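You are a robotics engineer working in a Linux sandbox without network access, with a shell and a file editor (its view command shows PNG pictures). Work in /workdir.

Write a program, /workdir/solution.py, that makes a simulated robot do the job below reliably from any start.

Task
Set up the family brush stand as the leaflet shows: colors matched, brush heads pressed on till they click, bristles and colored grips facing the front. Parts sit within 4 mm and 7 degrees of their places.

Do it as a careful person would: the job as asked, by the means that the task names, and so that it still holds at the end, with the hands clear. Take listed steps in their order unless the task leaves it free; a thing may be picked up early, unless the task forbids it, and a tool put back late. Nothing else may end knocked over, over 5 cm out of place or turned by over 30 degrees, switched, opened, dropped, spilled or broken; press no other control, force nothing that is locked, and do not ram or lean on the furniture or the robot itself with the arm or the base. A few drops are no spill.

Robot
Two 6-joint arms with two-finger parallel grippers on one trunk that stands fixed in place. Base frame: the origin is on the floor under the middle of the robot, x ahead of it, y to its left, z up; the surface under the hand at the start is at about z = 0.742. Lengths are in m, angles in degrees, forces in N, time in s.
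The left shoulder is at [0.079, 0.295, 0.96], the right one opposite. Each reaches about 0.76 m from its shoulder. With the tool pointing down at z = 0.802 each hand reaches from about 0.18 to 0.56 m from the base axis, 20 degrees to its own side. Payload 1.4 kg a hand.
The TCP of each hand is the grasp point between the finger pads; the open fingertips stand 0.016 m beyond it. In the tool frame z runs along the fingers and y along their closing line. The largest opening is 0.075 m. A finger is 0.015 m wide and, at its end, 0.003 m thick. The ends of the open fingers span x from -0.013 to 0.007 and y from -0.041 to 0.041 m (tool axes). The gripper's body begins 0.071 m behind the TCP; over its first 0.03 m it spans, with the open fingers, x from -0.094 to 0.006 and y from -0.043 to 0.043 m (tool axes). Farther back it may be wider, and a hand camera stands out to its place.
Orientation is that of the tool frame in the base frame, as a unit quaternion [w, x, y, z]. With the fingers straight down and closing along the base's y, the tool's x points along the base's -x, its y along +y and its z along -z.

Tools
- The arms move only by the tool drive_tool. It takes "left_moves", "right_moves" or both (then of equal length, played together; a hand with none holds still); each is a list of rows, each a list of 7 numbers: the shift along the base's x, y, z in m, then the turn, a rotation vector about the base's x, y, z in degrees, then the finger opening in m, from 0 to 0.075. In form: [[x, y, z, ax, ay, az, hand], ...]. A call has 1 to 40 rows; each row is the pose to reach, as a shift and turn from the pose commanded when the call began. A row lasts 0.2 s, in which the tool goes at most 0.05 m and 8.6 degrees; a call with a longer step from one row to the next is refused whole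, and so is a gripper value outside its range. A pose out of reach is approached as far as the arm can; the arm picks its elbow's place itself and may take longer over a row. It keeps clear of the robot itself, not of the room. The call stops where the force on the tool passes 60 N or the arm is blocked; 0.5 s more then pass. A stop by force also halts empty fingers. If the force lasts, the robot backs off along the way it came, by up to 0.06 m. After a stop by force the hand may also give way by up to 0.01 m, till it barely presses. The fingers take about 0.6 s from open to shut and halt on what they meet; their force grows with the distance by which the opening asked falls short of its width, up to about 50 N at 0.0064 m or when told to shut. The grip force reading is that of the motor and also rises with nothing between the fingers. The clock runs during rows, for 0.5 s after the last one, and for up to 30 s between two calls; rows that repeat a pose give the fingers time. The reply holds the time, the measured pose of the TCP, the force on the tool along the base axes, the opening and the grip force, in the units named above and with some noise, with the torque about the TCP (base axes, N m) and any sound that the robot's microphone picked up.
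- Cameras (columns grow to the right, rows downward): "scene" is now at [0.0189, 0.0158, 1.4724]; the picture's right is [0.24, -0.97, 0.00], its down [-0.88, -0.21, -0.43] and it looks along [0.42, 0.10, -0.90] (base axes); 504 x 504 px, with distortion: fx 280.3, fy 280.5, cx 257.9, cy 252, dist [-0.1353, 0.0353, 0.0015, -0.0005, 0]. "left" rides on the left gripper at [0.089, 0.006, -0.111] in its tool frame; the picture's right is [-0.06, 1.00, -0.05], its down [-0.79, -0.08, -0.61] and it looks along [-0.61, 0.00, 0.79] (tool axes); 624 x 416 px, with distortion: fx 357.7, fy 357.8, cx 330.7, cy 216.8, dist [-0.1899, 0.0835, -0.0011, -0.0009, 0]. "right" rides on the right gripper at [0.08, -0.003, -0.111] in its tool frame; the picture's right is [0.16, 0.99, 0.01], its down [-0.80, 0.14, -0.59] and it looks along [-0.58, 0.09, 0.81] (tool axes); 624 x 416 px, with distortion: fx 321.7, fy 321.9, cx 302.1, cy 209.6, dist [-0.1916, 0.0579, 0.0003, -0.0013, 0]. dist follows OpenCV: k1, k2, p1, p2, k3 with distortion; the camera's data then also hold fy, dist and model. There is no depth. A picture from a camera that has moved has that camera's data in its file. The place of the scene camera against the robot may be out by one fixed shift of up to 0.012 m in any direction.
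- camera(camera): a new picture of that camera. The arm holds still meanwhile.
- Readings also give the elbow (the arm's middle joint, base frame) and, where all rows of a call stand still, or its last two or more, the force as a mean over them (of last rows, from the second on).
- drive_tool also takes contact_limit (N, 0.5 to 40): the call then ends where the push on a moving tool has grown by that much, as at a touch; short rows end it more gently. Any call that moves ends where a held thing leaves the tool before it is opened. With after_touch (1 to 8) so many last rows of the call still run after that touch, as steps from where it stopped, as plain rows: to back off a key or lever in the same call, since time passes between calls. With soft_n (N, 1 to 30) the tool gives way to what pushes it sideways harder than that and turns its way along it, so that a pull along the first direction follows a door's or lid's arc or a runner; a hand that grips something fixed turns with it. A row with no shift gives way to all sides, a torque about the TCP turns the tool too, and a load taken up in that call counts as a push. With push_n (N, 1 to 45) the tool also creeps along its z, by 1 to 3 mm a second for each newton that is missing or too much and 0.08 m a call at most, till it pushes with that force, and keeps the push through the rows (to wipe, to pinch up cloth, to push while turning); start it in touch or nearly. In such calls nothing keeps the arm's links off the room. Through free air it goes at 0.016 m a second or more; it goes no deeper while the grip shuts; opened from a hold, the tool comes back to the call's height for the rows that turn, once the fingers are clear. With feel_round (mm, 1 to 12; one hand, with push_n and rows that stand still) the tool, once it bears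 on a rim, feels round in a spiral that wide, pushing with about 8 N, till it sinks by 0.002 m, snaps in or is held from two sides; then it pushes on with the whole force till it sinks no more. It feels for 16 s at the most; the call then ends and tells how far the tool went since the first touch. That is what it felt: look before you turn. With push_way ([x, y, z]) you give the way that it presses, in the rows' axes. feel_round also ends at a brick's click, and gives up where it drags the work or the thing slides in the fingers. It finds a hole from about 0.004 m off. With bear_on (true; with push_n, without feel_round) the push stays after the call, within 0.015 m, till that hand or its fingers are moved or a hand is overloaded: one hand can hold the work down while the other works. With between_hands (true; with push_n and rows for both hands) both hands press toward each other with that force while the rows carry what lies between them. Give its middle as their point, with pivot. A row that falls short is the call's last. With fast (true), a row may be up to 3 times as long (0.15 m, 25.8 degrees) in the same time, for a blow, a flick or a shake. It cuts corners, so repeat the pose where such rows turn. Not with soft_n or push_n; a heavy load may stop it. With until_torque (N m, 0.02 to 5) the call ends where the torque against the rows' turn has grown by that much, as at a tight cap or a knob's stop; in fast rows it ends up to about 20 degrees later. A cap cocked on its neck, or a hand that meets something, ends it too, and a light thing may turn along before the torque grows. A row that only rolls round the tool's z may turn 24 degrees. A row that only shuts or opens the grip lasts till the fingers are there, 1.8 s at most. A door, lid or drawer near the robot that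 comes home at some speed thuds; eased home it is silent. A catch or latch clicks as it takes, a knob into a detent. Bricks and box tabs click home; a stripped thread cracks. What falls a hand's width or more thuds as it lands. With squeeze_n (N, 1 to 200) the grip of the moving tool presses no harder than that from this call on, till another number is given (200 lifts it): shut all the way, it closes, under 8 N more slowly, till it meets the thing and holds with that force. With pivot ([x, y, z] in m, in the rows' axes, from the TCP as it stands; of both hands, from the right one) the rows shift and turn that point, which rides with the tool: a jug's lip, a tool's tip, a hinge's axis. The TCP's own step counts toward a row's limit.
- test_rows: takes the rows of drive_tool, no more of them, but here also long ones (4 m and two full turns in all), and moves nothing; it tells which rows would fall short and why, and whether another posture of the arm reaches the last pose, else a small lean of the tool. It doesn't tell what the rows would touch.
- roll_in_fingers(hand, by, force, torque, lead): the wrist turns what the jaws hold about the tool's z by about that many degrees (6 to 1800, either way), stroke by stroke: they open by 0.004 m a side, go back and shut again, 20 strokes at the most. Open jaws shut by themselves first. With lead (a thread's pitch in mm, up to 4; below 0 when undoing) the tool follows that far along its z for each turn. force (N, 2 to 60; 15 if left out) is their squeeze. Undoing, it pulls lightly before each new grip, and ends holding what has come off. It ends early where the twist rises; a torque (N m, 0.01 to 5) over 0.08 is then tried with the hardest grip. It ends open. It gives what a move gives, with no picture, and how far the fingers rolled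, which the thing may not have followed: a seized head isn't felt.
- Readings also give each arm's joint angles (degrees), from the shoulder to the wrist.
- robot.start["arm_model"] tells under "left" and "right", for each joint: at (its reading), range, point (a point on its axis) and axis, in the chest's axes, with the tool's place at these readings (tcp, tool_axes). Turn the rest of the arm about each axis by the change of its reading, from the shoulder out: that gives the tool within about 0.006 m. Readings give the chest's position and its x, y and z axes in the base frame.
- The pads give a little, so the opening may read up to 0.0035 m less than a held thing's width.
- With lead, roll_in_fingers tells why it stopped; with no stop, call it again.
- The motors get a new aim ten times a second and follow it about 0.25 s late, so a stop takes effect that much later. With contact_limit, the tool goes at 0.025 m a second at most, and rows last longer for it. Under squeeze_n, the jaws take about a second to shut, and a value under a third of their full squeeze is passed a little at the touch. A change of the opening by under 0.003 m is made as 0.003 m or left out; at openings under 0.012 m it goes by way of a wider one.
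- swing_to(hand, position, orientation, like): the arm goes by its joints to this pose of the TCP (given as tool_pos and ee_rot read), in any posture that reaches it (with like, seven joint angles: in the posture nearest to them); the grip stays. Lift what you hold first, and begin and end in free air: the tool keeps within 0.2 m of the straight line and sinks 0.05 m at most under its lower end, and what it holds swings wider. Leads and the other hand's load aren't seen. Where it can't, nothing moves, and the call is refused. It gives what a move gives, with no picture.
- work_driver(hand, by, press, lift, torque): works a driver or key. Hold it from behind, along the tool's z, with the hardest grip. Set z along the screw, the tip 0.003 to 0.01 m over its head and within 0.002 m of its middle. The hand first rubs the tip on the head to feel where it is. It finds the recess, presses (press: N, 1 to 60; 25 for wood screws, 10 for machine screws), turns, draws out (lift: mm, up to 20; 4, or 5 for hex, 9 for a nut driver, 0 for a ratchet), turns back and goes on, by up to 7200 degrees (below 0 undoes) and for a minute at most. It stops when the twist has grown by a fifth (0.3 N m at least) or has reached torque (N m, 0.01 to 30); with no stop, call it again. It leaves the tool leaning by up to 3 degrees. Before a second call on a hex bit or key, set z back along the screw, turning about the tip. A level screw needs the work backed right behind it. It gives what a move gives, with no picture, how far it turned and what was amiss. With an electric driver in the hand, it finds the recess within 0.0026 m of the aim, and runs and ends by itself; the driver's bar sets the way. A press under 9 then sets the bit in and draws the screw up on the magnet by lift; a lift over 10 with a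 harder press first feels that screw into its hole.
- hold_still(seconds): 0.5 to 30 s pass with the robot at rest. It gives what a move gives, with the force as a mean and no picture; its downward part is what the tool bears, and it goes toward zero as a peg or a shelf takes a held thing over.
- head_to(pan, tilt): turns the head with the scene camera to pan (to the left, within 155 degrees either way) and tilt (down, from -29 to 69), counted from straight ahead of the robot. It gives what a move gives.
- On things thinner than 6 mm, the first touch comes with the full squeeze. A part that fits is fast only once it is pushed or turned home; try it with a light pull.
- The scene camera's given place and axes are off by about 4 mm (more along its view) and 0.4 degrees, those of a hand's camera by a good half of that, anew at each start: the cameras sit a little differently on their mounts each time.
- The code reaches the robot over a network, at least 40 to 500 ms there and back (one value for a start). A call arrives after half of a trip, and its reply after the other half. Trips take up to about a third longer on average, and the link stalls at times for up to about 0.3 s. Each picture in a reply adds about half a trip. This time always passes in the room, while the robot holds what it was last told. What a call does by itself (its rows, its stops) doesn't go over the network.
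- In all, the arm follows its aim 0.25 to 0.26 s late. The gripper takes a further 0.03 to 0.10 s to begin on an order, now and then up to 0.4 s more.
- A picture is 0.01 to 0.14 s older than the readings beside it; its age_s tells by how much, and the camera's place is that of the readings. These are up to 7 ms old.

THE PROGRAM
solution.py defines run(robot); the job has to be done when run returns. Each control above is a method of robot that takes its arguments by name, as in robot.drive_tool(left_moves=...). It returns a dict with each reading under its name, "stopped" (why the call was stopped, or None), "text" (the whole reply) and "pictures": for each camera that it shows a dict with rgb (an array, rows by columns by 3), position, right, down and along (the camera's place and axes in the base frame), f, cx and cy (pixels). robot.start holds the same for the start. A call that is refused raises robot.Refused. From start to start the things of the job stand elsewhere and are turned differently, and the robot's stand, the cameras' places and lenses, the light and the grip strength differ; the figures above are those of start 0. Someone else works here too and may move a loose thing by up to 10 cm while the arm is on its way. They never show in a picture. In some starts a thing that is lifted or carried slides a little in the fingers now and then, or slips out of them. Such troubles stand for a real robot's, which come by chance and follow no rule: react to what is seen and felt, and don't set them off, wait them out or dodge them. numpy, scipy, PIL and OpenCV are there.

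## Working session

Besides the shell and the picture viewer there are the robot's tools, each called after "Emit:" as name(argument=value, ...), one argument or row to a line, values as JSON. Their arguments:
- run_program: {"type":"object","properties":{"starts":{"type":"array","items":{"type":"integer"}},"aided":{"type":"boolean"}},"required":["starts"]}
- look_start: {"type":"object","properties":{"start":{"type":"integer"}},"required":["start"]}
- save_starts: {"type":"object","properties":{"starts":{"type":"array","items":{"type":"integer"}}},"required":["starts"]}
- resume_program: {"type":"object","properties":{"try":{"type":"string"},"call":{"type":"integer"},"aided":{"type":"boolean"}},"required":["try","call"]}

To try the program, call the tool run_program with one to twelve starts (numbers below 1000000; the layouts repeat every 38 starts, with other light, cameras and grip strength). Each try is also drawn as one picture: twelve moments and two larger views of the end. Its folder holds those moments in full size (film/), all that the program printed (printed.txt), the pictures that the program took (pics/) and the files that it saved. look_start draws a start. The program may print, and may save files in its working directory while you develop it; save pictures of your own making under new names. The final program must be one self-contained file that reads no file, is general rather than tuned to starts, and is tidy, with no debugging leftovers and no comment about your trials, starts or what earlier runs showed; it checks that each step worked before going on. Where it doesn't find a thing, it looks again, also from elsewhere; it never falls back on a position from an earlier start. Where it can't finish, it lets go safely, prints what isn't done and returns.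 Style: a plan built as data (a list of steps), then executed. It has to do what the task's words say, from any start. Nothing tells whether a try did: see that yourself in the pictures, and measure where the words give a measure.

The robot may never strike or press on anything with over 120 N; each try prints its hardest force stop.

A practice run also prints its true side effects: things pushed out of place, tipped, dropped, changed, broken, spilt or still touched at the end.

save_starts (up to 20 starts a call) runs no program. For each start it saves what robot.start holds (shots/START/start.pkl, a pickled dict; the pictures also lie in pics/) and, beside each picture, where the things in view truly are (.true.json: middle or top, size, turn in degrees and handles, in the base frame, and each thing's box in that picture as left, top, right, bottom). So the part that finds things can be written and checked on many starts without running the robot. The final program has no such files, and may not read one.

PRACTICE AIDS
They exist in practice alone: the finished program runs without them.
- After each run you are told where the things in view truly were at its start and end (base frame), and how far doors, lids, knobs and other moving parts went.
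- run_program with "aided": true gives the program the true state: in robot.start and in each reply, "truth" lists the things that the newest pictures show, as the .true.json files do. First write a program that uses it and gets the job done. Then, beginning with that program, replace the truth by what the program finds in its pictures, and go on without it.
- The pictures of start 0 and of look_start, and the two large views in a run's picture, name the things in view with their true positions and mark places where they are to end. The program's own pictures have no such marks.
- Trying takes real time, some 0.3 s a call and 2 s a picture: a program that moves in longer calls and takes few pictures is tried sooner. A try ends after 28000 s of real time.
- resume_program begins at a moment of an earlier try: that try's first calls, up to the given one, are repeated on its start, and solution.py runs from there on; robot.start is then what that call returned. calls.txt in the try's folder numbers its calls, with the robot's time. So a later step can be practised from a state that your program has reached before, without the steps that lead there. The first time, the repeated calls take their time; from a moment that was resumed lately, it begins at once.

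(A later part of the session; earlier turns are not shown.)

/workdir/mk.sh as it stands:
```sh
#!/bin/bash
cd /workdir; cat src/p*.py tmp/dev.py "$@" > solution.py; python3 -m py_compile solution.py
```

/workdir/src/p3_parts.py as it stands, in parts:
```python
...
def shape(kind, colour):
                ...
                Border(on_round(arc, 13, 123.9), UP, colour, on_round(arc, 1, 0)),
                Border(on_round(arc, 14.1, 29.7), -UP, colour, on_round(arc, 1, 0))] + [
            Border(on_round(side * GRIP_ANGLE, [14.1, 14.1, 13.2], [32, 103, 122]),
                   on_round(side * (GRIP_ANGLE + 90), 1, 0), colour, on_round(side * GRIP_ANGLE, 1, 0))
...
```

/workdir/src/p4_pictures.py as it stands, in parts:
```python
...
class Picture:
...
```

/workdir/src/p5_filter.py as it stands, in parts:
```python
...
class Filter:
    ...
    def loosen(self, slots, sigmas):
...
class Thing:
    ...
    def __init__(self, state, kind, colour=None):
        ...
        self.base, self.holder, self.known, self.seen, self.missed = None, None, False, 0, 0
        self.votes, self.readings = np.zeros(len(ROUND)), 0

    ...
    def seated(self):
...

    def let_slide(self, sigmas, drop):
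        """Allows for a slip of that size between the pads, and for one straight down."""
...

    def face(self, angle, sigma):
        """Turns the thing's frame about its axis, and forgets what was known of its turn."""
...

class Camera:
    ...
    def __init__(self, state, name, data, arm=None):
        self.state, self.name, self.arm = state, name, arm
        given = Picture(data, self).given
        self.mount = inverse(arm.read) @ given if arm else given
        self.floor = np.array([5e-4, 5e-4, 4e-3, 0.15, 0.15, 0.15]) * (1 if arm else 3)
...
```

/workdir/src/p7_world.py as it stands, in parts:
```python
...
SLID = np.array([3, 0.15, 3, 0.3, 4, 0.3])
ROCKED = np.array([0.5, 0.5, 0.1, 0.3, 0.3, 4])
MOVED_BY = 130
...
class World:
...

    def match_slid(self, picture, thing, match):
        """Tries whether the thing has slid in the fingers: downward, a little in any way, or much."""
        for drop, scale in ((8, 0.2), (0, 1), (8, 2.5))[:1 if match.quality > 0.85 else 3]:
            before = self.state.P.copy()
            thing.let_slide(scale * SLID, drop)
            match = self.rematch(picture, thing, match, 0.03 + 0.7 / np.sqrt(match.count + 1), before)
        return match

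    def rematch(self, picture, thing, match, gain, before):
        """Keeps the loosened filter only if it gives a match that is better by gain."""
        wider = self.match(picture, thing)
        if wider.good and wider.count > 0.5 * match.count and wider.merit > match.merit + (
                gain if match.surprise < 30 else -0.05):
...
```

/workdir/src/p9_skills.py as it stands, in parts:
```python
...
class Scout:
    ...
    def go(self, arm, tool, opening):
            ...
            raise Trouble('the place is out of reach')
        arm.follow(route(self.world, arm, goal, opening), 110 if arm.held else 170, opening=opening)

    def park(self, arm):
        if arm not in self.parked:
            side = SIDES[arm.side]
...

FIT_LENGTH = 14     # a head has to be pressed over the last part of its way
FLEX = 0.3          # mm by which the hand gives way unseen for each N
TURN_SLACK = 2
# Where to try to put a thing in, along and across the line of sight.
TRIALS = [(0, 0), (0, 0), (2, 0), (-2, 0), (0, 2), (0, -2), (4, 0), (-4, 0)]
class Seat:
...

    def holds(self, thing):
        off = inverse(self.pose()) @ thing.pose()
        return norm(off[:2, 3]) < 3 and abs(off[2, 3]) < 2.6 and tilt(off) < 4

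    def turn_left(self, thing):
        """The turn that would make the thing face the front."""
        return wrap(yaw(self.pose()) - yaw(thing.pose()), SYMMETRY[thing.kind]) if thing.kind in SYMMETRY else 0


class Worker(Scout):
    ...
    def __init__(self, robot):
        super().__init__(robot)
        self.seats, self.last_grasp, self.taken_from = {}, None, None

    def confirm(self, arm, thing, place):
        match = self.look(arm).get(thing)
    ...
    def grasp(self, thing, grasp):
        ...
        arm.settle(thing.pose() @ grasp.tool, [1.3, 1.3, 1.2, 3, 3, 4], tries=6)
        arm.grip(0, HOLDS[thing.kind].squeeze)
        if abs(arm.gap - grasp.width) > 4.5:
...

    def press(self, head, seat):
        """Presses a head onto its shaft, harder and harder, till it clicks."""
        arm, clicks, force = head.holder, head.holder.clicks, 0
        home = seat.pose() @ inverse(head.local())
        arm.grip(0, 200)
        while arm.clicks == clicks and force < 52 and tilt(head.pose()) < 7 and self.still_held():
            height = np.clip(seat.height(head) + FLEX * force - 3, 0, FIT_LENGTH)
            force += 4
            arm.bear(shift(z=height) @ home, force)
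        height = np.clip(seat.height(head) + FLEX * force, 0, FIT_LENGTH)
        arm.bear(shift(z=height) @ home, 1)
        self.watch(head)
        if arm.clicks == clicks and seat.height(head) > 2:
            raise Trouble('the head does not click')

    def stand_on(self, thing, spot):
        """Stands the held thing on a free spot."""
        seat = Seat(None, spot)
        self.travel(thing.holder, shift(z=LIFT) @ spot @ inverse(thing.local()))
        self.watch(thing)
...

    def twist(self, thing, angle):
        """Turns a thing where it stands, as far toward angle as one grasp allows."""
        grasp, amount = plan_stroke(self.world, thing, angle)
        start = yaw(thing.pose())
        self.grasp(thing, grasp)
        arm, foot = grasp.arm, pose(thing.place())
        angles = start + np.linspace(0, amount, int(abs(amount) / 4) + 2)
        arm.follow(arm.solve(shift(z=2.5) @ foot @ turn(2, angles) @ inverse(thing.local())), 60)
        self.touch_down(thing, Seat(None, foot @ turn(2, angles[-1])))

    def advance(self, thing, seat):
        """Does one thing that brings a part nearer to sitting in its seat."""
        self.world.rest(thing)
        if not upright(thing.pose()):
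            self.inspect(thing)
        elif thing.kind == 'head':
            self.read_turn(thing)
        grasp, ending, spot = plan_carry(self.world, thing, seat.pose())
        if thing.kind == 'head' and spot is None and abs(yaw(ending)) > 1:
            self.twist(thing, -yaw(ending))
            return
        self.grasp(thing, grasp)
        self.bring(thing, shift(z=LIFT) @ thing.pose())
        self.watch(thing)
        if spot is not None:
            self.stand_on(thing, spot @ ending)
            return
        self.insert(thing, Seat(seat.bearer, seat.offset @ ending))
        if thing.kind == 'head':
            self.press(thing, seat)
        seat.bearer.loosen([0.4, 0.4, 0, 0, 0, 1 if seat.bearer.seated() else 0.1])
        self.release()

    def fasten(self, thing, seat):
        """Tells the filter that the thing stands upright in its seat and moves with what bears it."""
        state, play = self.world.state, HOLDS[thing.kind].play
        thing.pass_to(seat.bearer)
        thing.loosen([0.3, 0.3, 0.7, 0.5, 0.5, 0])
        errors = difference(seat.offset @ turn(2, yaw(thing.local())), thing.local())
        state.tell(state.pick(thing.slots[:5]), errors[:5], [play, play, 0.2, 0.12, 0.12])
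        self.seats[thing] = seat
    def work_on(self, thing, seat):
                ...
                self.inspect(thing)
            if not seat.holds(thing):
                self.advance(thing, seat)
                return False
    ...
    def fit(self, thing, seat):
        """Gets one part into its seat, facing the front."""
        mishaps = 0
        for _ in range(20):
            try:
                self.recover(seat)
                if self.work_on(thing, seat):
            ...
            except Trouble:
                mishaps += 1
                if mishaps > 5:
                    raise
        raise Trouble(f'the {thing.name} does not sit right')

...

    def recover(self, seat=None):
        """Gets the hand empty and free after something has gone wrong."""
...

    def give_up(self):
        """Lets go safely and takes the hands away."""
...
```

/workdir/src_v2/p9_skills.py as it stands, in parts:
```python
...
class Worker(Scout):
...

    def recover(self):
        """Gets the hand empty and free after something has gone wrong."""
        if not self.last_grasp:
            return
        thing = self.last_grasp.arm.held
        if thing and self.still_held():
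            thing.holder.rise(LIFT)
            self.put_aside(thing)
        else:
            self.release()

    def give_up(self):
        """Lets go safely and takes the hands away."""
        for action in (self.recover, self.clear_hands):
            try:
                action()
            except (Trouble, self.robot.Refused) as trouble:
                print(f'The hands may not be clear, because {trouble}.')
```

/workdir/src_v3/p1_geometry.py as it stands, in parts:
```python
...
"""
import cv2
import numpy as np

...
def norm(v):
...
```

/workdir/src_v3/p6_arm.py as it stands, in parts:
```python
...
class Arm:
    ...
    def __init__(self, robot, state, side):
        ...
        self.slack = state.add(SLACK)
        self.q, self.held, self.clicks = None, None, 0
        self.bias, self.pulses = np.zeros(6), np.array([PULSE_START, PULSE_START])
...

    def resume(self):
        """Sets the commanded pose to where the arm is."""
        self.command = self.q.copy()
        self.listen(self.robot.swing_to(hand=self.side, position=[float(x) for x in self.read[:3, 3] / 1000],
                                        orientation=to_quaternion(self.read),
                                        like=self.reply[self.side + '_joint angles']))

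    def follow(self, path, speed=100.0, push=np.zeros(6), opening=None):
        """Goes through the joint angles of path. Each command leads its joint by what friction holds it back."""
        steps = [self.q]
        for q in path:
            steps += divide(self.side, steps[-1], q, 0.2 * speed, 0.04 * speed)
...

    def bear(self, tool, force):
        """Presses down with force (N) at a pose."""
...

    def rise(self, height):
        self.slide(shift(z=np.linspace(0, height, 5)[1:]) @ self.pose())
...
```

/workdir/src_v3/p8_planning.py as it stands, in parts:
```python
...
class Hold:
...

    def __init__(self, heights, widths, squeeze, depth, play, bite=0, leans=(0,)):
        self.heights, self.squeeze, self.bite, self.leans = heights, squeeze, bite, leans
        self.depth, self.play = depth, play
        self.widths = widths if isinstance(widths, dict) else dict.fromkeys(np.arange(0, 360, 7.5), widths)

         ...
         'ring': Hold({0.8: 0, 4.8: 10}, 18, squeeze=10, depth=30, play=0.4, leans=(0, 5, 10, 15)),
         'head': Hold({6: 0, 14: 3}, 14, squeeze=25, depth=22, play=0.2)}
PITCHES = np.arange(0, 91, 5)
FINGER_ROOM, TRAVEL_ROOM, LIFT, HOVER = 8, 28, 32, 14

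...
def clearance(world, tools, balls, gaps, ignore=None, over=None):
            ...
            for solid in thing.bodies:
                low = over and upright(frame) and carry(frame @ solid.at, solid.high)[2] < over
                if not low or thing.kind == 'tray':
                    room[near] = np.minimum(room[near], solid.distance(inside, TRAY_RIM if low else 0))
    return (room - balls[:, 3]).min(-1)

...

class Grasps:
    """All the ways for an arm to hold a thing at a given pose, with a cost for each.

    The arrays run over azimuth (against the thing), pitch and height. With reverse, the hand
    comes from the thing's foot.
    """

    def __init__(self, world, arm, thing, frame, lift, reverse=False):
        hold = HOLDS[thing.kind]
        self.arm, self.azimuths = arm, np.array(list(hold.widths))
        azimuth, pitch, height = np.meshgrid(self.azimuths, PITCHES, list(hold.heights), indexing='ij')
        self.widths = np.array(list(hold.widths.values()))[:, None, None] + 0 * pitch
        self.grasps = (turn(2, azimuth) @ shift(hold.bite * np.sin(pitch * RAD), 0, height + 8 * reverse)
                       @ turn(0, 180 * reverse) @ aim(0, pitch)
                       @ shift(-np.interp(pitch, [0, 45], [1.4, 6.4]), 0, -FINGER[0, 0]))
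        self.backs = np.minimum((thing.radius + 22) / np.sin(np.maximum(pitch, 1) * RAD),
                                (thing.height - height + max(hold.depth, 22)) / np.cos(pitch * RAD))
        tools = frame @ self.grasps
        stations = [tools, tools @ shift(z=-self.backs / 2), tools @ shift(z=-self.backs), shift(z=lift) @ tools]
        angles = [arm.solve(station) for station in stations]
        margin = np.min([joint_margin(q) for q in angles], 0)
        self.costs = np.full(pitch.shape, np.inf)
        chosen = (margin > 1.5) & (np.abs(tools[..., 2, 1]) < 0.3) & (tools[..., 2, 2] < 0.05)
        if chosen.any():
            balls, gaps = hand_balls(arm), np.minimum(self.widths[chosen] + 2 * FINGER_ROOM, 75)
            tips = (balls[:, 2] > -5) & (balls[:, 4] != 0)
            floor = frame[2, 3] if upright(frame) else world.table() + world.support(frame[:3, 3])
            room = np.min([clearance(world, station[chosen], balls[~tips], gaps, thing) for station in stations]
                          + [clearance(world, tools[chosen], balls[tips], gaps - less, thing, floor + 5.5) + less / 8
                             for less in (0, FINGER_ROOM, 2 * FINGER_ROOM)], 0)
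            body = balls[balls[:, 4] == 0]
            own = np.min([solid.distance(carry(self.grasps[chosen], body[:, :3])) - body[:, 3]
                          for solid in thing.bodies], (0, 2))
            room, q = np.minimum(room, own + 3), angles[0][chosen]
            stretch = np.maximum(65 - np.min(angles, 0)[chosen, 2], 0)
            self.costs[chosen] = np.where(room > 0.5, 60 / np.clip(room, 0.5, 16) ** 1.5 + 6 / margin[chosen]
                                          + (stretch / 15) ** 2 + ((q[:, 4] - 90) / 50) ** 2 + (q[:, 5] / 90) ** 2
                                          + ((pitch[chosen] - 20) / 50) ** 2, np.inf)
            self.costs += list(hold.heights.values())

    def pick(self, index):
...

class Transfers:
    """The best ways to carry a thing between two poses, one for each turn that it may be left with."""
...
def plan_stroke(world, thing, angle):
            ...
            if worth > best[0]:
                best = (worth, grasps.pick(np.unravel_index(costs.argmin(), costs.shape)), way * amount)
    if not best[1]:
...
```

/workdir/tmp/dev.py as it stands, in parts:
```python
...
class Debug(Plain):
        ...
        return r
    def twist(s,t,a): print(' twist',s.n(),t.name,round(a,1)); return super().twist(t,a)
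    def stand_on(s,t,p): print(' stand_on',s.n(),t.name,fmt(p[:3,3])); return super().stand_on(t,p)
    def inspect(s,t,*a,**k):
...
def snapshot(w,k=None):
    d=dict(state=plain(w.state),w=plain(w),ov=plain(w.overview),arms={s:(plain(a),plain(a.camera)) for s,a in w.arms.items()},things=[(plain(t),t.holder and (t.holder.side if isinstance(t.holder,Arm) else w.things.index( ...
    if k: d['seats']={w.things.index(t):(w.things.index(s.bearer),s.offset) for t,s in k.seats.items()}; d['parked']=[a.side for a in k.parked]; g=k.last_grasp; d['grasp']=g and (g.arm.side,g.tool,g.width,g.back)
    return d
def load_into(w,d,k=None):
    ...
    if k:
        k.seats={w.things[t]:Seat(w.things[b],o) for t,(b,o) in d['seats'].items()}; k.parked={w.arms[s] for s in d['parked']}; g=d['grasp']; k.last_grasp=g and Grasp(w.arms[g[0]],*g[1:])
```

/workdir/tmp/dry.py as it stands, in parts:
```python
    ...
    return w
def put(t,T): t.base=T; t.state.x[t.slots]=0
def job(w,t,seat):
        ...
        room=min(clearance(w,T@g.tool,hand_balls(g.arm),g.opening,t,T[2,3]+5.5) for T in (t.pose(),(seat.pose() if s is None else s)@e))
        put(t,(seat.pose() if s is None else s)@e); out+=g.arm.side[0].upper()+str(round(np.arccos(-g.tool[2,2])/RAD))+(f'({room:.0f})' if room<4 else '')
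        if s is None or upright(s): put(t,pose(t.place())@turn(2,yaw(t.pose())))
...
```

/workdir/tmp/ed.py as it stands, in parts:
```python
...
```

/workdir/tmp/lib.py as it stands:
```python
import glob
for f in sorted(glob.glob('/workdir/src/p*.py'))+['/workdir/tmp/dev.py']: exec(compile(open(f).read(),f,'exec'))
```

```bash
cd /workdir/tmp; grep -E "^    (43[0-9]|44[0-9]|45[0-9]) " ../runs/026_start13/out.txt | cut -c1-200; python3 zoom.py 4 300 026_start13:439:greenring:0,0,4:25 026_start0:276:bluering:0,0,4:25 026_start0:512:head:0,0,36:50 026_start26:43:floss:0,0,20:60
```

```text
    431 r greenring(73,0.78,1.15,6) [4.3 -3.6 3.6 0.0] 
    435 r greenring(36,0.61,1.26,4) [4.3 -3.8 3.0 0.0] 
    437 r greenring(60,0.80,1.27,1) [4.4 -4.0 3.4 0.0] 
    439 r greenhandle(114,0.75,1.16,3) greenring(35,0.74,1.03,2) [8.1 -0.4 4.6 0.0] [5.0 -2.2 3.7 0.6] est[1.2 -1.2 46.8 -0.1 0.0 -0.0] true[-2.0 -3.0 44.0 -162.5] tilt 10,0
    441 r greenhandle(139,0.81,1.13,2) greenring(36,0.67,1.07,0) [7.7 -0.6 4.2 0.0] [5.0 -2.1 3.7 0.6] est[0.8 -1.5 36.4 -0.0 -0.1 0.0] true[-2.0 -3.0 34.0 -162.5] tilt 10,0
    450 r greenhandle(142,0.75,1.09,1) greenring(35,0.63,0.97,1) [7.3 -1.9 4.6 0.0] [5.0 -2.1 3.7 0.6] est[-1.7 0.3 34.8 0.2 0.5 1.3] true[-4.0 0.0 32.0 -161.5] tilt 10,0
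    452 r greenhandle(142,0.77,1.15,1) greenring(58,0.71,1.19,0) [8.1 -1.0 4.5 0.0] [5.0 -2.1 3.7 0.6] est[1.1 0.1 33.2 0.0 0.1 1.0] true[-2.0 -1.0 30.0 -162.5] tilt 10,0
    456 r greenhandle(145,0.77,1.10,0) greenring(58,0.57,1.16,0) [8.1 -1.6 4.4 0.0] [6.0 -2.1 3.2 0.6] est[-0.9 -0.4 24.6 0.6 0.7 0.2] true[-3.0 -1.0 22.0 -162.5] tilt 10,0
    458 r greenhandle(178,0.71,1.15,2) greenring(32,0.66,0.76,0) [7.5 -1.1 4.6 0.0] [6.8 -2.1 3.1 -0.1] est[-0.6 -0.7 2.9 0.0 -0.8 -0.2] true[-1.0 -2.0 0.0 -161.5] tilt 10,1
```

View /workdir/tmp/a.png

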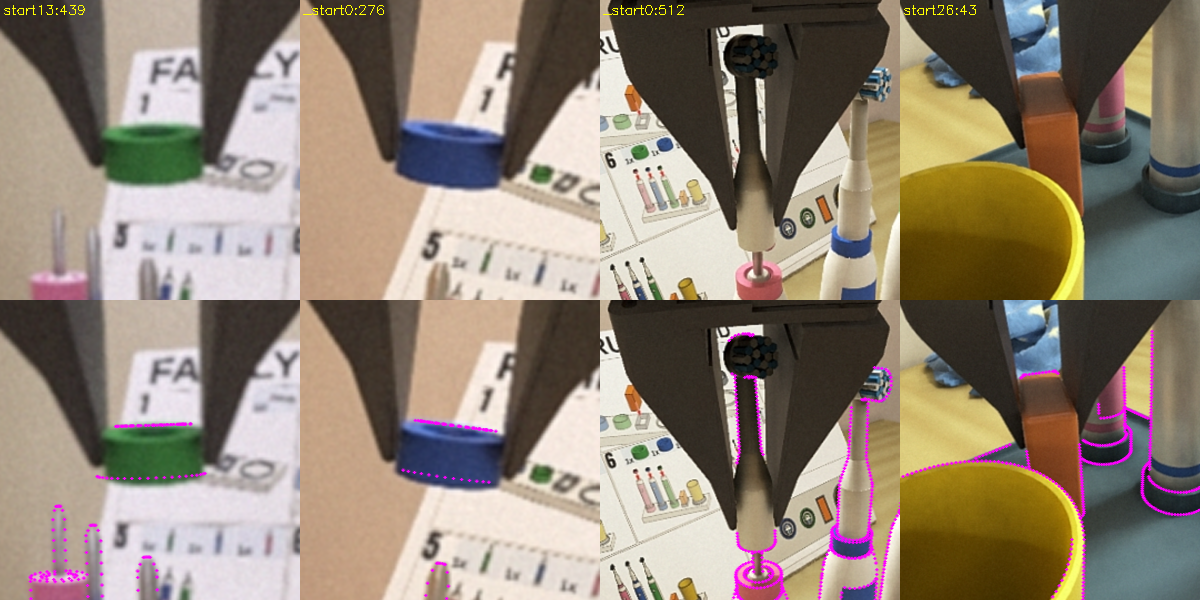

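```bash
cd /workdir/tmp; cat > e.py <<'E'
from ed import *
between(7,"    def match_slid(","    def rematch(",'''    def match_slid(self, picture, thing, match):
        """Tries whether the thing has slid or swung in the fingers."""
        size = np.clip(thing.height / 60, 0.2, 1)
        for drop, scale, swing in SLIPS[:1 if match.quality > 0.85 else None]:
            before, base, plain = self.state.P.copy(), thing.base, match
            thing.let_slide(scale * SLID * [size, 1, size, 1, 1, 1], size * drop, swing)
            match = self.rematch(picture, thing, match, 0.03 + 0.7 / np.sqrt(match.count + 1), before)
            if match is plain:
                thing.base = base
        return match

''')
sub(7,"ROCKED = ","SLIPS = [(8, 0.2, 0), (0, 0.7, 0), (2, 0.7, 11), (2, 0.7, -11), (8, 2, 0)]\nROCKED = ")
between(5,"    def let_slide(","    def face(",'''    def let_slide(self, sigmas, drop, swing):
        """Swings the thing between the pads, and allows for a slip of that size and for a drop straight down."""
        moves, down = lever(self.local()[:3, 3] - PADS), self.holder.pose()[2, :3] * [1, 0, 1]
        spread = np.c_[moves * sigmas, np.r_[drop * down, 0, 0, 0]]
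        self.state.P[np.ix_(self.slots, self.slots)] += spread @ spread.T
        self.base = nudge(self.base, swing * moves[:, 4])

''')
# arm
between(6,"    def resume(self):","    def follow(",'''    def resume(self):
        """Sets the commanded pose to where the arm is. If that is refused, it is tried again in free air."""
        self.command, self.adrift = self.q.copy(), False
        try:
            self.listen(self.robot.swing_to(hand=self.side, position=[float(x) for x in self.read[:3, 3] / 1000],
                                            orientation=to_quaternion(self.read),
                                            like=self.reply[self.side + '_joint angles']))
        except self.robot.Refused:
            self.adrift = True

''')
sub(6,"self.q, self.held, self.clicks = None, None, 0","self.q, self.held, self.clicks, self.adrift = None, None, 0, False")
between(6,"    def bear(self","    def rise(",'''    def bear(self, tools, forces):
        """Goes through the poses, pressing down at each with its force (N)."""
        self.send([self.solve(tool) + self.bias + self.pressing(force) for tool, force in zip(tools, forces)])

''')
sub(9,"""110 if arm.held else 170, opening=opening)
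""","""110 if arm.held else 170, opening=opening)
        if arm.adrift:
            arm.resume()
""")
# planning
sub(5,"""        given = Picture(data, self).given
""","""        given, self.scope = Picture(data, self).given, data['cy'] / data['fy']
""")
sub(5,"self.votes, self.readings = np.zeros(len(ROUND)), 0","self.votes, self.readings, self.failures = np.zeros(len(ROUND)), 0, []")
sub(8,"depth, play, bite=0, leans=(0,)):","depth, play, bite=0, leans=(0,), room=8):")
sub(8,"        self.depth, self.play = depth, play\n","        self.depth, self.play, self.room = depth, play, room\n")
sub(8,"depth=22, play=0.2)}","depth=22, play=0.2, room=13)}")
sub(8,"FINGER_ROOM, TRAVEL_ROOM, LIFT, HOVER = 8, 28, 32, 14","TRAVEL_ROOM, LIFT, HOVER = 28, 32, 14")
between(8,"class Grasps:","class Transfers:",'''class Grasps:
    """All the ways for an arm to hold a thing at a given pose, with a cost for each.

    The arrays run over azimuth (against the thing), pitch and height. With reverse, the hand
    comes from the thing's foot.
    """

    def __init__(self, world, arm, thing, frame, lift, reverse=False):
        hold = HOLDS[thing.kind]
        self.arm, self.thing, self.azimuths = arm, thing, np.array(list(hold.widths))
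        azimuth, pitch, height = np.meshgrid(self.azimuths, PITCHES, list(hold.heights), indexing='ij')
        self.widths = np.array(list(hold.widths.values()))[:, None, None] + 0 * pitch
        self.openings = np.minimum(self.widths + 2 * hold.room, 75)
        self.grasps = (turn(2, azimuth) @ shift(hold.bite * np.sin(pitch * RAD), 0, height + 8 * reverse)
                       @ turn(0, 180 * reverse) @ aim(0, pitch)
                       @ shift(-np.interp(pitch, [0, 45], [1.4, 6.4]), 0, -FINGER[0, 0]))
        self.backs = np.minimum((thing.radius + 22) / np.sin(np.maximum(pitch, 1) * RAD),
                                (thing.height - height + max(hold.depth, 22)) / np.cos(pitch * RAD))
        tools = frame @ self.grasps
        stations = np.array([tools, tools @ shift(z=-self.backs / 2), tools @ shift(z=-self.backs), shift(z=lift) @ tools])
        angles = arm.solve(stations)
        self.costs = np.full(pitch.shape, np.inf)
        chosen = (joint_margin(angles).min(0) > 1.5) & (np.abs(tools[..., 2, 1]) < 0.3) & (tools[..., 2, 2] < 0.05)
        if chosen.any():
            self.costs[chosen] = (self.tightness(world, frame, stations[:, chosen], chosen)
                                  + self.awkwardness(angles[:, chosen]) + self.blindness(self.grasps[chosen]))
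        bristles = 1.2 * np.sin(azimuth * RAD) ** 2 * (thing.kind == 'head')
        self.costs += list(hold.heights.values()) + ((pitch - 20) / 50) ** 2 + bristles
        for failure in thing.failures:
            self.costs += 6 * (norm(norm(tools[..., :3, :3] - failure[:3, :3])) < 0.45)

    def tightness(self, world, frame, stations, chosen):
        """The cost of coming near other things."""
        thing, balls, gaps = self.thing, hand_balls(self.arm), self.openings[chosen]
        tips, body = (balls[:, 2] > -5) & (balls[:, 4] != 0), balls[balls[:, 4] == 0]
        floor = frame[2, 3] if upright(frame) else world.table() + world.support(frame[:3, 3])
        rooms = [clearance(world, station, balls[~tips], gaps, thing) for station in stations]
        rooms += [clearance(world, stations[0], balls[tips], gaps - less, thing, floor + 5.5) + less / 8
                  for less in np.outer([0, 0.5, 1], gaps - self.widths[chosen])]
        rooms += [(solid.distance(carry(self.grasps[chosen], body[:, :3])) - body[:, 3]).min(1) + 3
                  for solid in thing.bodies]
        room = np.min(rooms, 0)
        return np.where(room > 0.5, 60 / np.clip(room, 0.5, 16) ** 1.5, np.inf)

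    @staticmethod
    def awkwardness(angles):
        """The cost of joints near their ends, of a stretched arm and of a bent wrist."""
        stretch, bend = np.maximum(65 - angles[..., 2].min(0), 0), (angles[0, :, 4] - 90) / 55
        return 6 / joint_margin(angles).min(0) + (stretch / 15) ** 2 + bend ** 2 + bend ** 4 + (angles[0, :, 5] / 90) ** 2

    def blindness(self, grasps):
        """The cost of holding the thing so that the camera does not see what is under it."""
        below = carry(inverse(grasps @ self.arm.camera.local()), [-HOLDS[self.thing.kind].depth * UP])[:, 0]
        return 5 * np.clip((-below[:, 1] / below[:, 2] - self.arm.camera.scope) / 0.2, 0, 1)

    def pick(self, index):
        return Grasp(self.arm, self.grasps[index], self.widths[index], self.backs[index], self.openings[index])


class Grasp:
    """The tool's pose in the thing's frame, the thing's width, and the length and opening of the approach."""

    def __init__(self, arm, tool, width, back, opening):
        self.arm, self.tool, self.width, self.back, self.opening = arm, tool, width, back, opening


''')
sub(8,"""                low = over and upright(frame) and carry(frame @ solid.at, solid.high)[2] < over
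                if not low or thing.kind == 'tray':
                    room[near] = np.minimum(room[near], solid.distance(inside, TRAY_RIM if low else 0))
""","""                rim = over and solid.colour == 'teal'
                if rim or not (over and upright(frame) and carry(frame @ solid.at, solid.high)[2] < over):
                    room[near] = np.minimum(room[near], solid.distance(inside, TRAY_RIM if rim else 0))
""")
sub('tmp/dev.py',"g.width,g.back)","g.width,g.back,g.opening)")
sub('tmp/dev.py',"Grasp(w.arms[g[0]],*g[1:])","Grasp(w.arms[g[0]],*(*g[1:],g[2]+16)[:4])")
E
python3 e.py; python3 sl.py | tail -1 > o1 & python3 sl2.py 026_start37 026_start0 026_start13 | cut -c1-110; wait; cat o1
```

```text
start37/s076.pkl floss (81,0.60,1.69,3) (89,0.94,1.67,5) [-2.7 2.5 -5.7]
start37/s208.pkl pink handle (149,0.74,1.01,1) (148,0.72,1.13,10) [3.7 -3.5 2.4]
start37/s511.pkl blue ring (82,0.72,1.04,0) (76,0.76,1.26,5) [0.5 -2.5 10.8]
start37/s523.pkl blue ring (82,0.68,0.85,0) (76,0.78,1.21,6) [0.4 -2.4 10.7]
start0/s139.pkl green handle (280,0.63,1.21,2) (280,0.89,1.48,15) [1.6 -1.2 0.5]
start0/s175.pkl blue handle (270,0.89,1.12,0) (270,0.88,1.22,2) [-1.3 1.2 -0.5]
start0/s180.pkl blue handle (268,0.90,1.10,0) (270,0.89,1.21,2) [-1.3 1.1 -0.5]
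start0/s256.pkl green ring (75,0.64,1.30,0) (71,0.73,1.40,8) [0.6 -2.8 12.0]
start0/s316.pkl pink ring !(77,0.30,0.42,2) (81,0.98,1.36,2) [0.8 1.6 0.5]
start0/s512.pkl head (92,0.80,0.48,1) (90,0.73,0.67,7) [2.3 -4.0 -2.3]
start0/s522.pkl head (84,0.79,0.46,5) (85,0.78,0.68,7) [-0.1 -2.0 -0.5]
start13/s046.pkl floss (91,0.77,1.42,2) (91,0.73,1.63,5) [-2.6 3.2 -4.6]
start13/s124.pkl cup (204,0.68,1.14,1) (160,0.91,1.03,1) [2.0 -0.7 1.4]
start13/s435.pkl green ring (59,0.59,0.97,3) (61,0.70,1.35,7) [-0.0 -1.7 8.6]
start13/s496.pkl head (66,0.83,0.72,1) (61,0.89,0.81,6) [1.8 -3.3 -2.5]
start13/s498.pkl head (66,0.83,0.77,3) (62,0.90,0.86,8) [1.8 -3.5 -3.2]
start13/s644.pkl head (91,0.78,0.39,1) (104,0.83,0.56,9) [1.2 -1.3 3.3]
Counter({'ring': 19, 'handle': 14, 'cup': 7, 'head': 6, 'floss': 3, 'saucer': 2}) Counter({'handle': 110, 'rin
{'saucer': (np.int64(14), 14), 'handle': (np.int64(10), 14), 'ring': (np.int64(13), 14), 'floss': (np.int64(10), 14), 'cup': (np.int64(14), 14), 'head': (np.int64(12), 14)}
```

```bash
cd /workdir/tmp; cat > sl3.py <<'E'
from replay import *
for f in 'start37/s076 start37/s208 start37/s511 start0/s139 start0/s175 start0/s256 start0/s512 start0/s522 start13/s046 start13/s124 start13/s496 start13/s498 start13/s644'.split():
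    o=[]
    for use in (0,1):
        w,p=restore(f'/workdir/runs/026_{f}.pkl'); h=p.camera.arm.held
        if not use: w.match_slid=lambda p,t,m:m
        ms=w.study(p); e=[nearest(w,t,w.truth) for t,m in ms.items() if m.good and t is not h and norm(t.place()[:2]-h.place()[:2])<130]; e=[v[:3] for v in e if v is not None]
        o.append(fmt(nearest(w,h,w.truth)[:3]-(np.median(e,0) if e else 0))+f' t{tilt(h.pose()):.0f}')
    print(f,h.name,len(e),*o,true_of(h,w.truth)['tilt'])
E
python3 sl3.py
```

```text
start37/s076 floss 0 [-3.5 0.1 4.6] t1 [-3.3 0.8 3.6] t7 1
start37/s208 pink handle 1 [1.8 -2.2 0.7] t0 [1.3 -1.2 0.5] t2 0
start37/s511 blue ring 4 [-0.8 0.2 0.3] t1 [-1.8 0.4 1.4] t10 0
start0/s139 green handle 4 [-1.0 -0.7 0.6] t0 [-0.6 -1.1 0.4] t0 1
start0/s175 blue handle 3 [-1.2 0.1 0.6] t1 [-0.9 -0.4 0.8] t0 1
start0/s256 green ring 7 [-1.8 0.6 0.7] t1 [-3.0 1.2 2.3] t12 1
start0/s512 head 9 [-0.5 0.3 -0.3] t1 [-0.5 0.3 -0.3] t1 1
start0/s522 head 9 [-0.6 -0.5 -0.6] t1 [-1.6 0.1 1.4] t0 1
start13/s046 floss 1 [-0.7 0.2 -0.4] t0 [-0.7 0.2 -0.4] t0 1
start13/s124 cup 3 [-0.4 -0.0 -0.4] t0 [-0.2 -0.0 -0.4] t0 0
start13/s496 head 3 [1.3 -0.4 -0.1] t1 [-3.2 -1.4 2.1] t3 0
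start13/s498 head 3 [-0.9 -0.1 1.1] t2 [-5.3 -1.0 3.3] t2 1
start13/s644 head 7 [0.3 -0.3 -0.5] t1 [0.3 -0.3 -0.5] t1 2
```

```bash
cd /workdir/tmp; cat > e.py <<'E'
from ed import *
sub(7,"0.03 + 0.7 / np.sqrt(match.count + 1), before)","0.33 if scale > 0.2 else 0.22, before)")
sub(3,"""                Border(on_round(arc, 14.1, 29.7), -UP, colour, on_round(arc, 1, 0))] + [
""","""                Border(on_round(arc, 14.1, 29.7), -UP, colour, on_round(arc, 1, 0)),
                Border(on_round(ROUND, 14.1, BAND + 2.5), UP, colour, on_round(ROUND, 1, 0)),
                Border(on_round(ROUND, 14.1, BAND - 2.5), -UP, colour, on_round(ROUND, 1, 0))] + [
""")
E
python3 e.py; python3 zoom.py 4 300 026_start0:139:greenhandle:0,0,20:30 026_start0:175:bluehandle:0,0,20:30 026_start6:155:greenhandle:0,0,20:30 026_start37:237:pinkhandle:0,0,30:50
```

```text
(no output)
```

View /workdir/tmp/a.png

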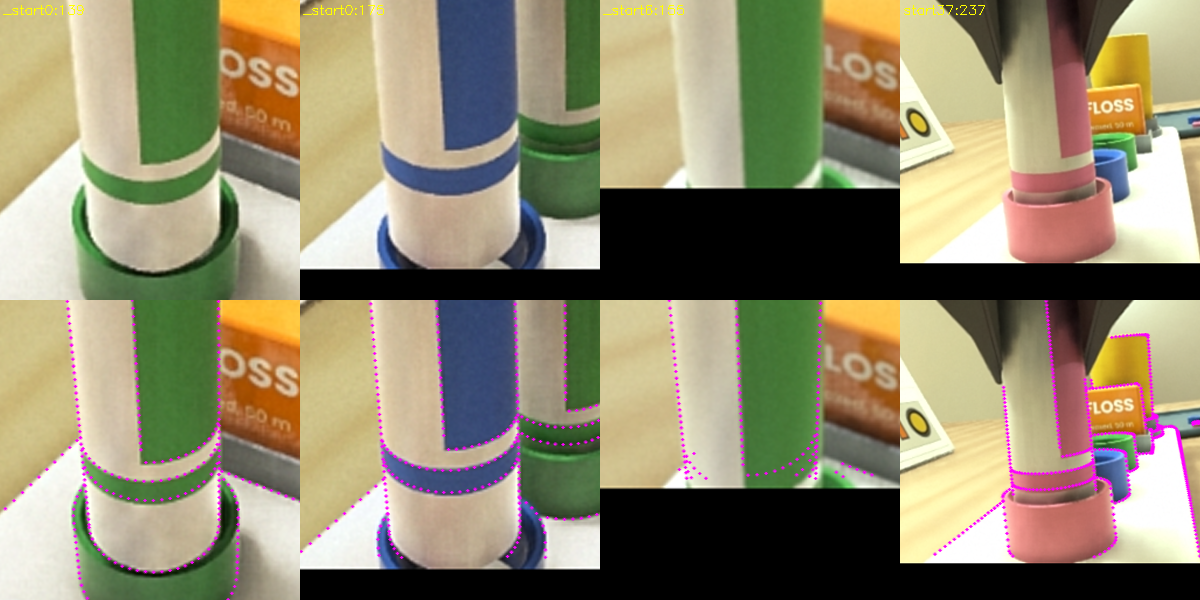

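```bash
cd /workdir/tmp; cat > e.py <<'E'
from ed import *
sub(3,"BAND - 2.5","BAND - 2.8")
between(9,"FIT_LENGTH = 14","# Where to try","""FIT_LENGTH = 14     # a head has to be pressed over the last part of its way
PRESS_FORCES = (17, 24, 31, 38, 45, 52)
TURN_SLACK = 2
""")
sub(9,"""    def holds(self, thing):
        off = inverse(self.pose()) @ thing.pose()
        return norm(off[:2, 3]) < 3 and abs(off[2, 3]) < 2.6 and tilt(off) < 4
""","""    def holds(self, thing):
        off = inverse(self.pose()) @ thing.pose()
        return norm(off[:2, 3]) < 3 and abs(off[2, 3]) < 2.6 and tilt(off) < 4

    def guides(self, thing):
        \"\"\"Whether the thing is far enough in to stay there if it is let go.\"\"\"
        off = inverse(self.pose()) @ thing.pose()
        return norm(off[:2, 3]) < 6 and -10 < off[2, 3] < HOLDS[thing.kind].depth - 3 and tilt(off) < 15
""")
between(9,"    def confirm(self","        arm.grip(0, HOLDS","""    def confirm(self, arm, thing, frame):
        \"\"\"Checks that the thing is still at the pose that the grasp was planned for.\"\"\"
        match = self.look(arm).get(thing)
        change = difference(thing.pose(), frame)
        if match and match.share > 0.3 and not match.good and match.quality < 0.6 or norm(change[:3]) > 12:
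            thing.missed += 3
            raise Trouble(f'the {thing.name} is not where it was')
        if norm(change[3:]) > 15:
            raise Trouble(f'the {thing.name} has turned')

    def grasp(self, thing, grasp):
        arm, frame = grasp.arm, thing.pose()
        self.travel(arm, frame @ grasp.tool @ shift(z=-grasp.back), grasp.opening)
        for back in (0.4 * grasp.back, 0):
            self.confirm(arm, thing, frame)
            self.last_grasp, self.taken_from = grasp, thing.pose()
            arm.glide(thing.pose() @ grasp.tool @ shift(z=-back), 30)
        self.look(arm)
        arm.settle(thing.pose() @ grasp.tool, [1.3, 1.3, 1.2, 3, 3, 4], tries=6)
        if norm(difference(thing.pose() @ grasp.tool, arm.pose()) / [5, 5, 4.5, 10, 10, 15]) > 1:
            raise Trouble(f'the fingers do not get round the {thing.name}')
""")
between(9,"    def press(self","    def stand_on(",'''    def press(self, head, seat):
        """Presses a head onto its shaft, harder each time, till it clicks."""
        arm, clicks = head.holder, head.holder.clicks
        arm.grip(0, 200)
        for peak in PRESS_FORCES:
            forces = np.r_[np.arange(3, peak, 3), peak, peak, np.arange(peak - 5, 1, -5), 1, 0, 0]
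            heights = np.interp(np.maximum.accumulate(forces), [3, 14], [FIT_LENGTH - 2, 1.5])
            heights = np.minimum(heights, max(seat.height(head), 0))
            with suppress(Trouble):     # the arm stalls when the head is home
                arm.bear(shift(z=heights) @ seat.pose() @ inverse(head.local()), forces)
            self.watch(head)
            if arm.clicks > clicks:
                return
            if not seat.guides(head):
                break
        if abs(seat.height(head)) > 1:
            raise Trouble('the head does not click')

''')
between(9,"    def twist(self","    def fasten(",'''    def twist(self, thing, angle):
        """Turns a thing where it stands, as far toward angle as one grasp allows."""
        grasp, amount = plan_stroke(self.world, thing, angle)
        bearer, start = thing.holder, pose(thing.local()[:3, 3]) @ turn(2, yaw(thing.local()))
        self.grasp(thing, grasp)
        angles = np.linspace(0, amount, int(abs(amount) / 4) + 2)
        for part in np.array_split(angles, int(abs(amount) / 45) + 1):
            frames = shift(z=2.5) @ Seat(bearer, start).pose() @ turn(2, part)
            grasp.arm.follow(grasp.arm.solve(frames @ inverse(thing.local())), 60)
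            if part[-1] != amount:
                self.watch(thing)
        self.touch_down(thing, Seat(bearer, start @ turn(2, amount)))

    def advance(self, thing, seat):
        """Does one thing that brings a part nearer to sitting in its seat."""
        self.world.rest(thing)
        if not upright(thing.pose()):
            self.inspect(thing)
        elif thing.kind == 'head':
            self.read_turn(thing)
        grasp, ending, spot = plan_carry(self.world, thing, seat.pose())
        on_shaft = thing.kind == 'head' and seat.guides(thing)
        if on_shaft and abs(seat.turn_left(thing)) > 10:
            return self.twist(thing, seat.turn_left(thing))
        if on_shaft:
            grasp = plan_stroke(self.world, thing, 1)[0]
        elif thing.kind == 'head' and spot is None and abs(yaw(ending)) > 1:
            return self.twist(thing, -yaw(ending))
        self.grasp(thing, grasp)
        if not on_shaft:
            self.bring(thing, shift(z=LIFT) @ thing.pose())
            self.watch(thing)
            if spot is not None:
                return self.stand_on(thing, spot @ ending)
            self.insert(thing, Seat(seat.bearer, seat.offset @ ending))
        if thing.kind == 'head':
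            self.press(thing, seat)
        seat.bearer.loosen([0.4, 0.4, 0, 0, 0, 1 if seat.bearer.seated() else 0.1])
        self.release()
        if thing.kind == 'head':
            self.fasten(thing, seat)

''')
sub(9,"""            if not seat.holds(thing):
                self.advance(thing, seat)""","""            if not seat.holds(thing) or thing.kind == 'head' and thing not in self.seats:
                self.advance(thing, seat)""")
sub(9,"""                mishaps += 1
""","""                mishaps += 1
                if self.last_grasp:
                    thing.failures.append(self.taken_from @ self.last_grasp.tool)
""")
between(9,"    def recover(self","    def give_up(",'''    def recover(self):
        """Gets the hand empty and free after something has gone wrong."""
        if not self.last_grasp:
            return
        thing, seat, lost = self.last_grasp.arm.held, self.goal, not self.still_held()
        if thing and not lost and not seat.guides(thing) and norm(thing.place() - self.taken_from[:3, 3]) > 6:
            thing.holder.rise(LIFT)
            return self.put_aside(thing)
        self.release()
        if thing and lost and norm(thing.place()[:2] - seat.pose()[:2, 3]) < 12:
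            home = shift(z=FIT_LENGTH * (thing.kind == 'head')) @ seat.pose()
            thing.put(pose(home[:3, 3]) @ turn(2, yaw(thing.pose())), [3, 3, 5, 2, 2, 10])
            thing.missed = 3
        elif thing and lost:
            thing.known = False

''')
sub(9,"""        mishaps = 0
        for _ in range(20):
            try:
                self.recover(seat)""","""        self.goal, mishaps = seat, 0
        for _ in range(20):
            try:
                self.recover()""")
sub(9,"self.seats, self.last_grasp, self.taken_from = {}, None, None","self.seats, self.goal, self.last_grasp, self.taken_from = {}, None, None, None")
sub(1,"import cv2\n","from contextlib import suppress\n\nimport cv2\n")
E
python3 e.py; cd ..; ./mk.sh; cd tmp; sed -i "s|+(f'({room:.0f})' if room<4 else '')|+(f'({room:.0f})' if room<4 else '')+blind(g,t)|" dry.py; sed -i "s|^def put(t,T)|def blind(g,t):\n    b=carry(inverse(g.tool@g.arm.camera.local()),[0,0,-3]); return 'B'*int(-b[1]/b[2]>g.arm.camera.scope+.04)\ndef put(t,T)|" dry.py; (python3 dry.py $(seq 0 18) > o1 &  python3 dry.py $(seq 19 37) > o2; wait; cat o1 o2 | sed 's/ [0-9]*s$//')
```

```text
Still running in the background as job /tmp/bash_jobs.1000/f058f6354b05 (pid 5484).
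```

```bash
cat /tmp/bash_jobs.1000/f058f6354b05/std*
```

```text
0 L20 R25 L25 L30 L30 L30 L40 R5L25 L35 L35 L45 R15L30
1 L55 R40 L35 L55 L60t L55 R30L35 L40 L40 L50 tL50 R30L35
2 L15 L35 L35 L25 L30t L30t R50 L25 R45 L45 L50 R45
3 L45 R40 R50 R55 R60 L30 R35 R25 R30 R35 R30 R25
4 L15 R35 L20 L60ttt L55tt L35t R20L45 R50 R50 R5L55 R15L45 R25L40
5 L10 L25 L15 L30 L30 L30 R30 R30 R30 R35 tR30 tR40
6 L10 L25 L20 L30 L25 L30 L40 L40 L20 L30 L40 L45
7 L15 L30 L15 L30 L30 L30 L45 L35 R35 tL40 tL45 R40
8 L45 L40 L40 L25t L60 L30 L45 L45 R45 L45 R50 R50
9 L20 L40 L40 L30 L60 L30t R35 R30 R25 L45 R30 R30
10 L45 R20 L20 L60 L35 L30 R45 R45 R40 R40R50 - -
11 L10 R20 L20 L25 L20 L15 L45 R40 R40 L35 L50 R45
12 L15 L35 L25 L60 L55 L35 R45(2)L45 L45 L35 tL50 R25L45 R50
13 L30 R20 L30 L60t L55 L60 R35L45 L45 R45 R20L45 R15L45 R45
14 L15L20 L40 L35 L20 L0 L35 R45 L30(2) L45 L45 R10L25 R45
15 L10 R25 L20 - L25 L30 L40 L25 L40 tL45
16 L10 L35 L20 L25 L15 L30 R30 L25 R20 L45 R35 R35
17 L35 L45 L40 L35 L55 - R40 R30 R45 R45
18 L15 L25 L25 L30 L30 L30 L25 L40 L25 L50 L45 R45
19 L35 L45 L50 L35 L20 L30 L35 R45 R40 L50 R45 tR45
20 L0 R35 L20 L60 L30 L30 R50 R50 L45 ttL50 tR50 tR45
21 L30 R20 R45 L25 L25t L30 R25 L40 R25 R45 tR35 R35
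22 L35 R45(3) L40 L30 L30 L30 R35 L45 R45 R45 R45 R50
23 L20 R40 L20 L20 L25 L30 R30 R20 R15 R35 R25 R35
24 L40 L20 L15 L35 L60 L30 R50 L25 L30 L40 L45 tR50
25 L15 R20 L20 L30 L55 L60 R15L40 L45 R45 L45 R25L35 R50
26 L30L25 R35 L40 L55 L30 L30 R0(2)L25 R30 R25 L50 R35 R35
27 L30 L25 L20 L30 L35 L30t R45 L35 L25 tL45 L45 tL45
28 L20 R20 L20 L60t L60 L30 R50 L45 R45 tL50 R25L45 -
29 L25 L35 L40 L25 L30 L30 R30 R25 R25 L45 R30 tR35
30 L0 R25 L20 R55 L30t L30 R25 R20 R30 tR25 tR30 tR35
31 L10 L25 L20 L30 L30 L20 L25 R20 R0 L25(4) R30 R15
32 L25 R25 L25 L30 L60 L35 R10L30 R45(2)L30 L40 L45 R15L35 R50
33 L0L40 L45 L50 L30 L25t L30 R40 R30 R25 R40 R35 R25
34 L35 R15 L35 L25 L30 L30 R25 R25 R25 L45 R35 R35
35 L25 L40 L50 L30 L35 L30 R50 L30 R40 R20L35 R50 R40
36 L25 L50 L35 L35 R65 - R45 R35 tR45 R45
37 L30R25 R30 L55 L55tt L60ttt L60t R45 R45 FAIL:green ring tR50 tR45 R40
```

```bash
cd /workdir/tmp; cat > e.py <<'E'
from ed import *
sub(8,"""lift, reverse=False):
        hold = HOLDS[thing.kind]
""","""lift, reverse=False, hold=None):
        hold = hold or HOLDS[thing.kind]
""")
sub(8,"PITCHES = np.arange","HOOK = Hold({4.2: 0}, 0, squeeze=10, depth=0, play=0, room=0)\nPITCHES = np.arange")
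sub(8,"""    def pick(self, index):
        return Grasp(""","""    def best(self, costs):
        return self.pick(np.unravel_index(costs.argmin(), costs.shape))

    def pick(self, index):
        return Grasp(""")
sub(8,"grasps.pick(np.unravel_index(costs.argmin(), costs.shape))","grasps.best(costs)")
open(F(8),'a').write('''

def plan_draw(world, ring):
    """For a ring that is too hemmed in to be gripped: how to hook it, and the shift that frees it."""
    frame, arms = ring.pose(), world.arms.values()
    if min(Grasps(world, arm, ring, frame, LIFT).costs.min() for arm in arms) < 12:
        return None, None
    ways, middle = on_round(np.arange(0, 360, 15), 20, 0), np.array([[0, 0, ring.height / 2, 0, 0]])
    rooms = sum(np.minimum(clearance(world, shift(*(share * ways).T) @ frame, middle, 0, ring, frame[2, 3] + 3), 30)
                for share in (0.3, 0.6, 1))
    hooks = [Grasps(world, arm, ring, frame, LIFT, hold=HOOK) for arm in arms]
    flatness = ((PITCHES[:, None] - 40) / 8) ** 2
    hook = min(hooks, key=lambda hook: (hook.costs + flatness).min())
    return (hook.best(hook.costs + flatness), ways[rooms.argmax()]) if hook.costs.min() < 30 else (None, None)
''')
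sub(9,"""    def grasp(self, thing, grasp):
        arm, frame""","""    def reach(self, thing, grasp):
        \"\"\"Brings the fingers to the thing, going by the pictures.\"\"\"
        arm, frame""")
sub(9,"""        arm.grip(0, HOLDS""","""
    def grasp(self, thing, grasp):
        arm = grasp.arm
        self.reach(thing, grasp)
        arm.grip(0, HOLDS""")
sub(9,"the fingers do not get round the","the fingers do not get to the")
sub(9,"""    def advance(self, thing, seat):""","""    def draw_out(self, ring):
        \"\"\"Hooks a ring that lies in a tight place with the shut fingertips, and draws it into the open.\"\"\"
        hook, way = plan_draw(self.world, ring)
        if hook:
            self.reach(ring, hook)
            ring.base = pose(way) @ ring.base
            hook.arm.glide(ring.pose() @ hook.tool, 15, 0.5)
            ring.loosen([5, 5, 0.5, 1, 1, 0])
            self.release()
            self.inspect(ring)

    def advance(self, thing, seat):""")
sub(9,"""            self.read_turn(thing)
        grasp, ending, spot""","""            self.read_turn(thing)
        elif thing.kind == 'ring' and not seat.guides(thing):
            self.draw_out(thing)
        grasp, ending, spot""")
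sub('tmp/dev.py',"    def twist(s,t,a)","""    def reach(s,t,g):
        if not g.width: s.focus=[t]; print(' hook',s.n(),t.name,g.arm.side,round(np.arccos(-g.tool[2,2])/RAD))
        return super().reach(t,g)
    def twist(s,t,a)""")
E
python3 e.py && cd .. && ./mk.sh && cd tmp && cat > c1.py <<'E'
from dry import *
for i in (1,12,14,15,26,31,32,36,37):
    w=build(i)
    for r in w.named('ring'):
        h,way=plan_draw(w,r)
        if h: print(i,r.name,h.arm.side,round(np.arccos(-h.tool[2,2])/RAD),fmt(way))
E
python3 c1.py
```

```text
12 pink ring left 40 [-10.0 -17.3 0.0]
14 blue ring right 40 [0.0 -20.0 0.0]
26 green ring right 40 [0.0 -20.0 0.0]
32 blue ring right 40 [14.1 14.1 0.0]
37 green ring right 40 [-5.2 19.3 0.0]
```

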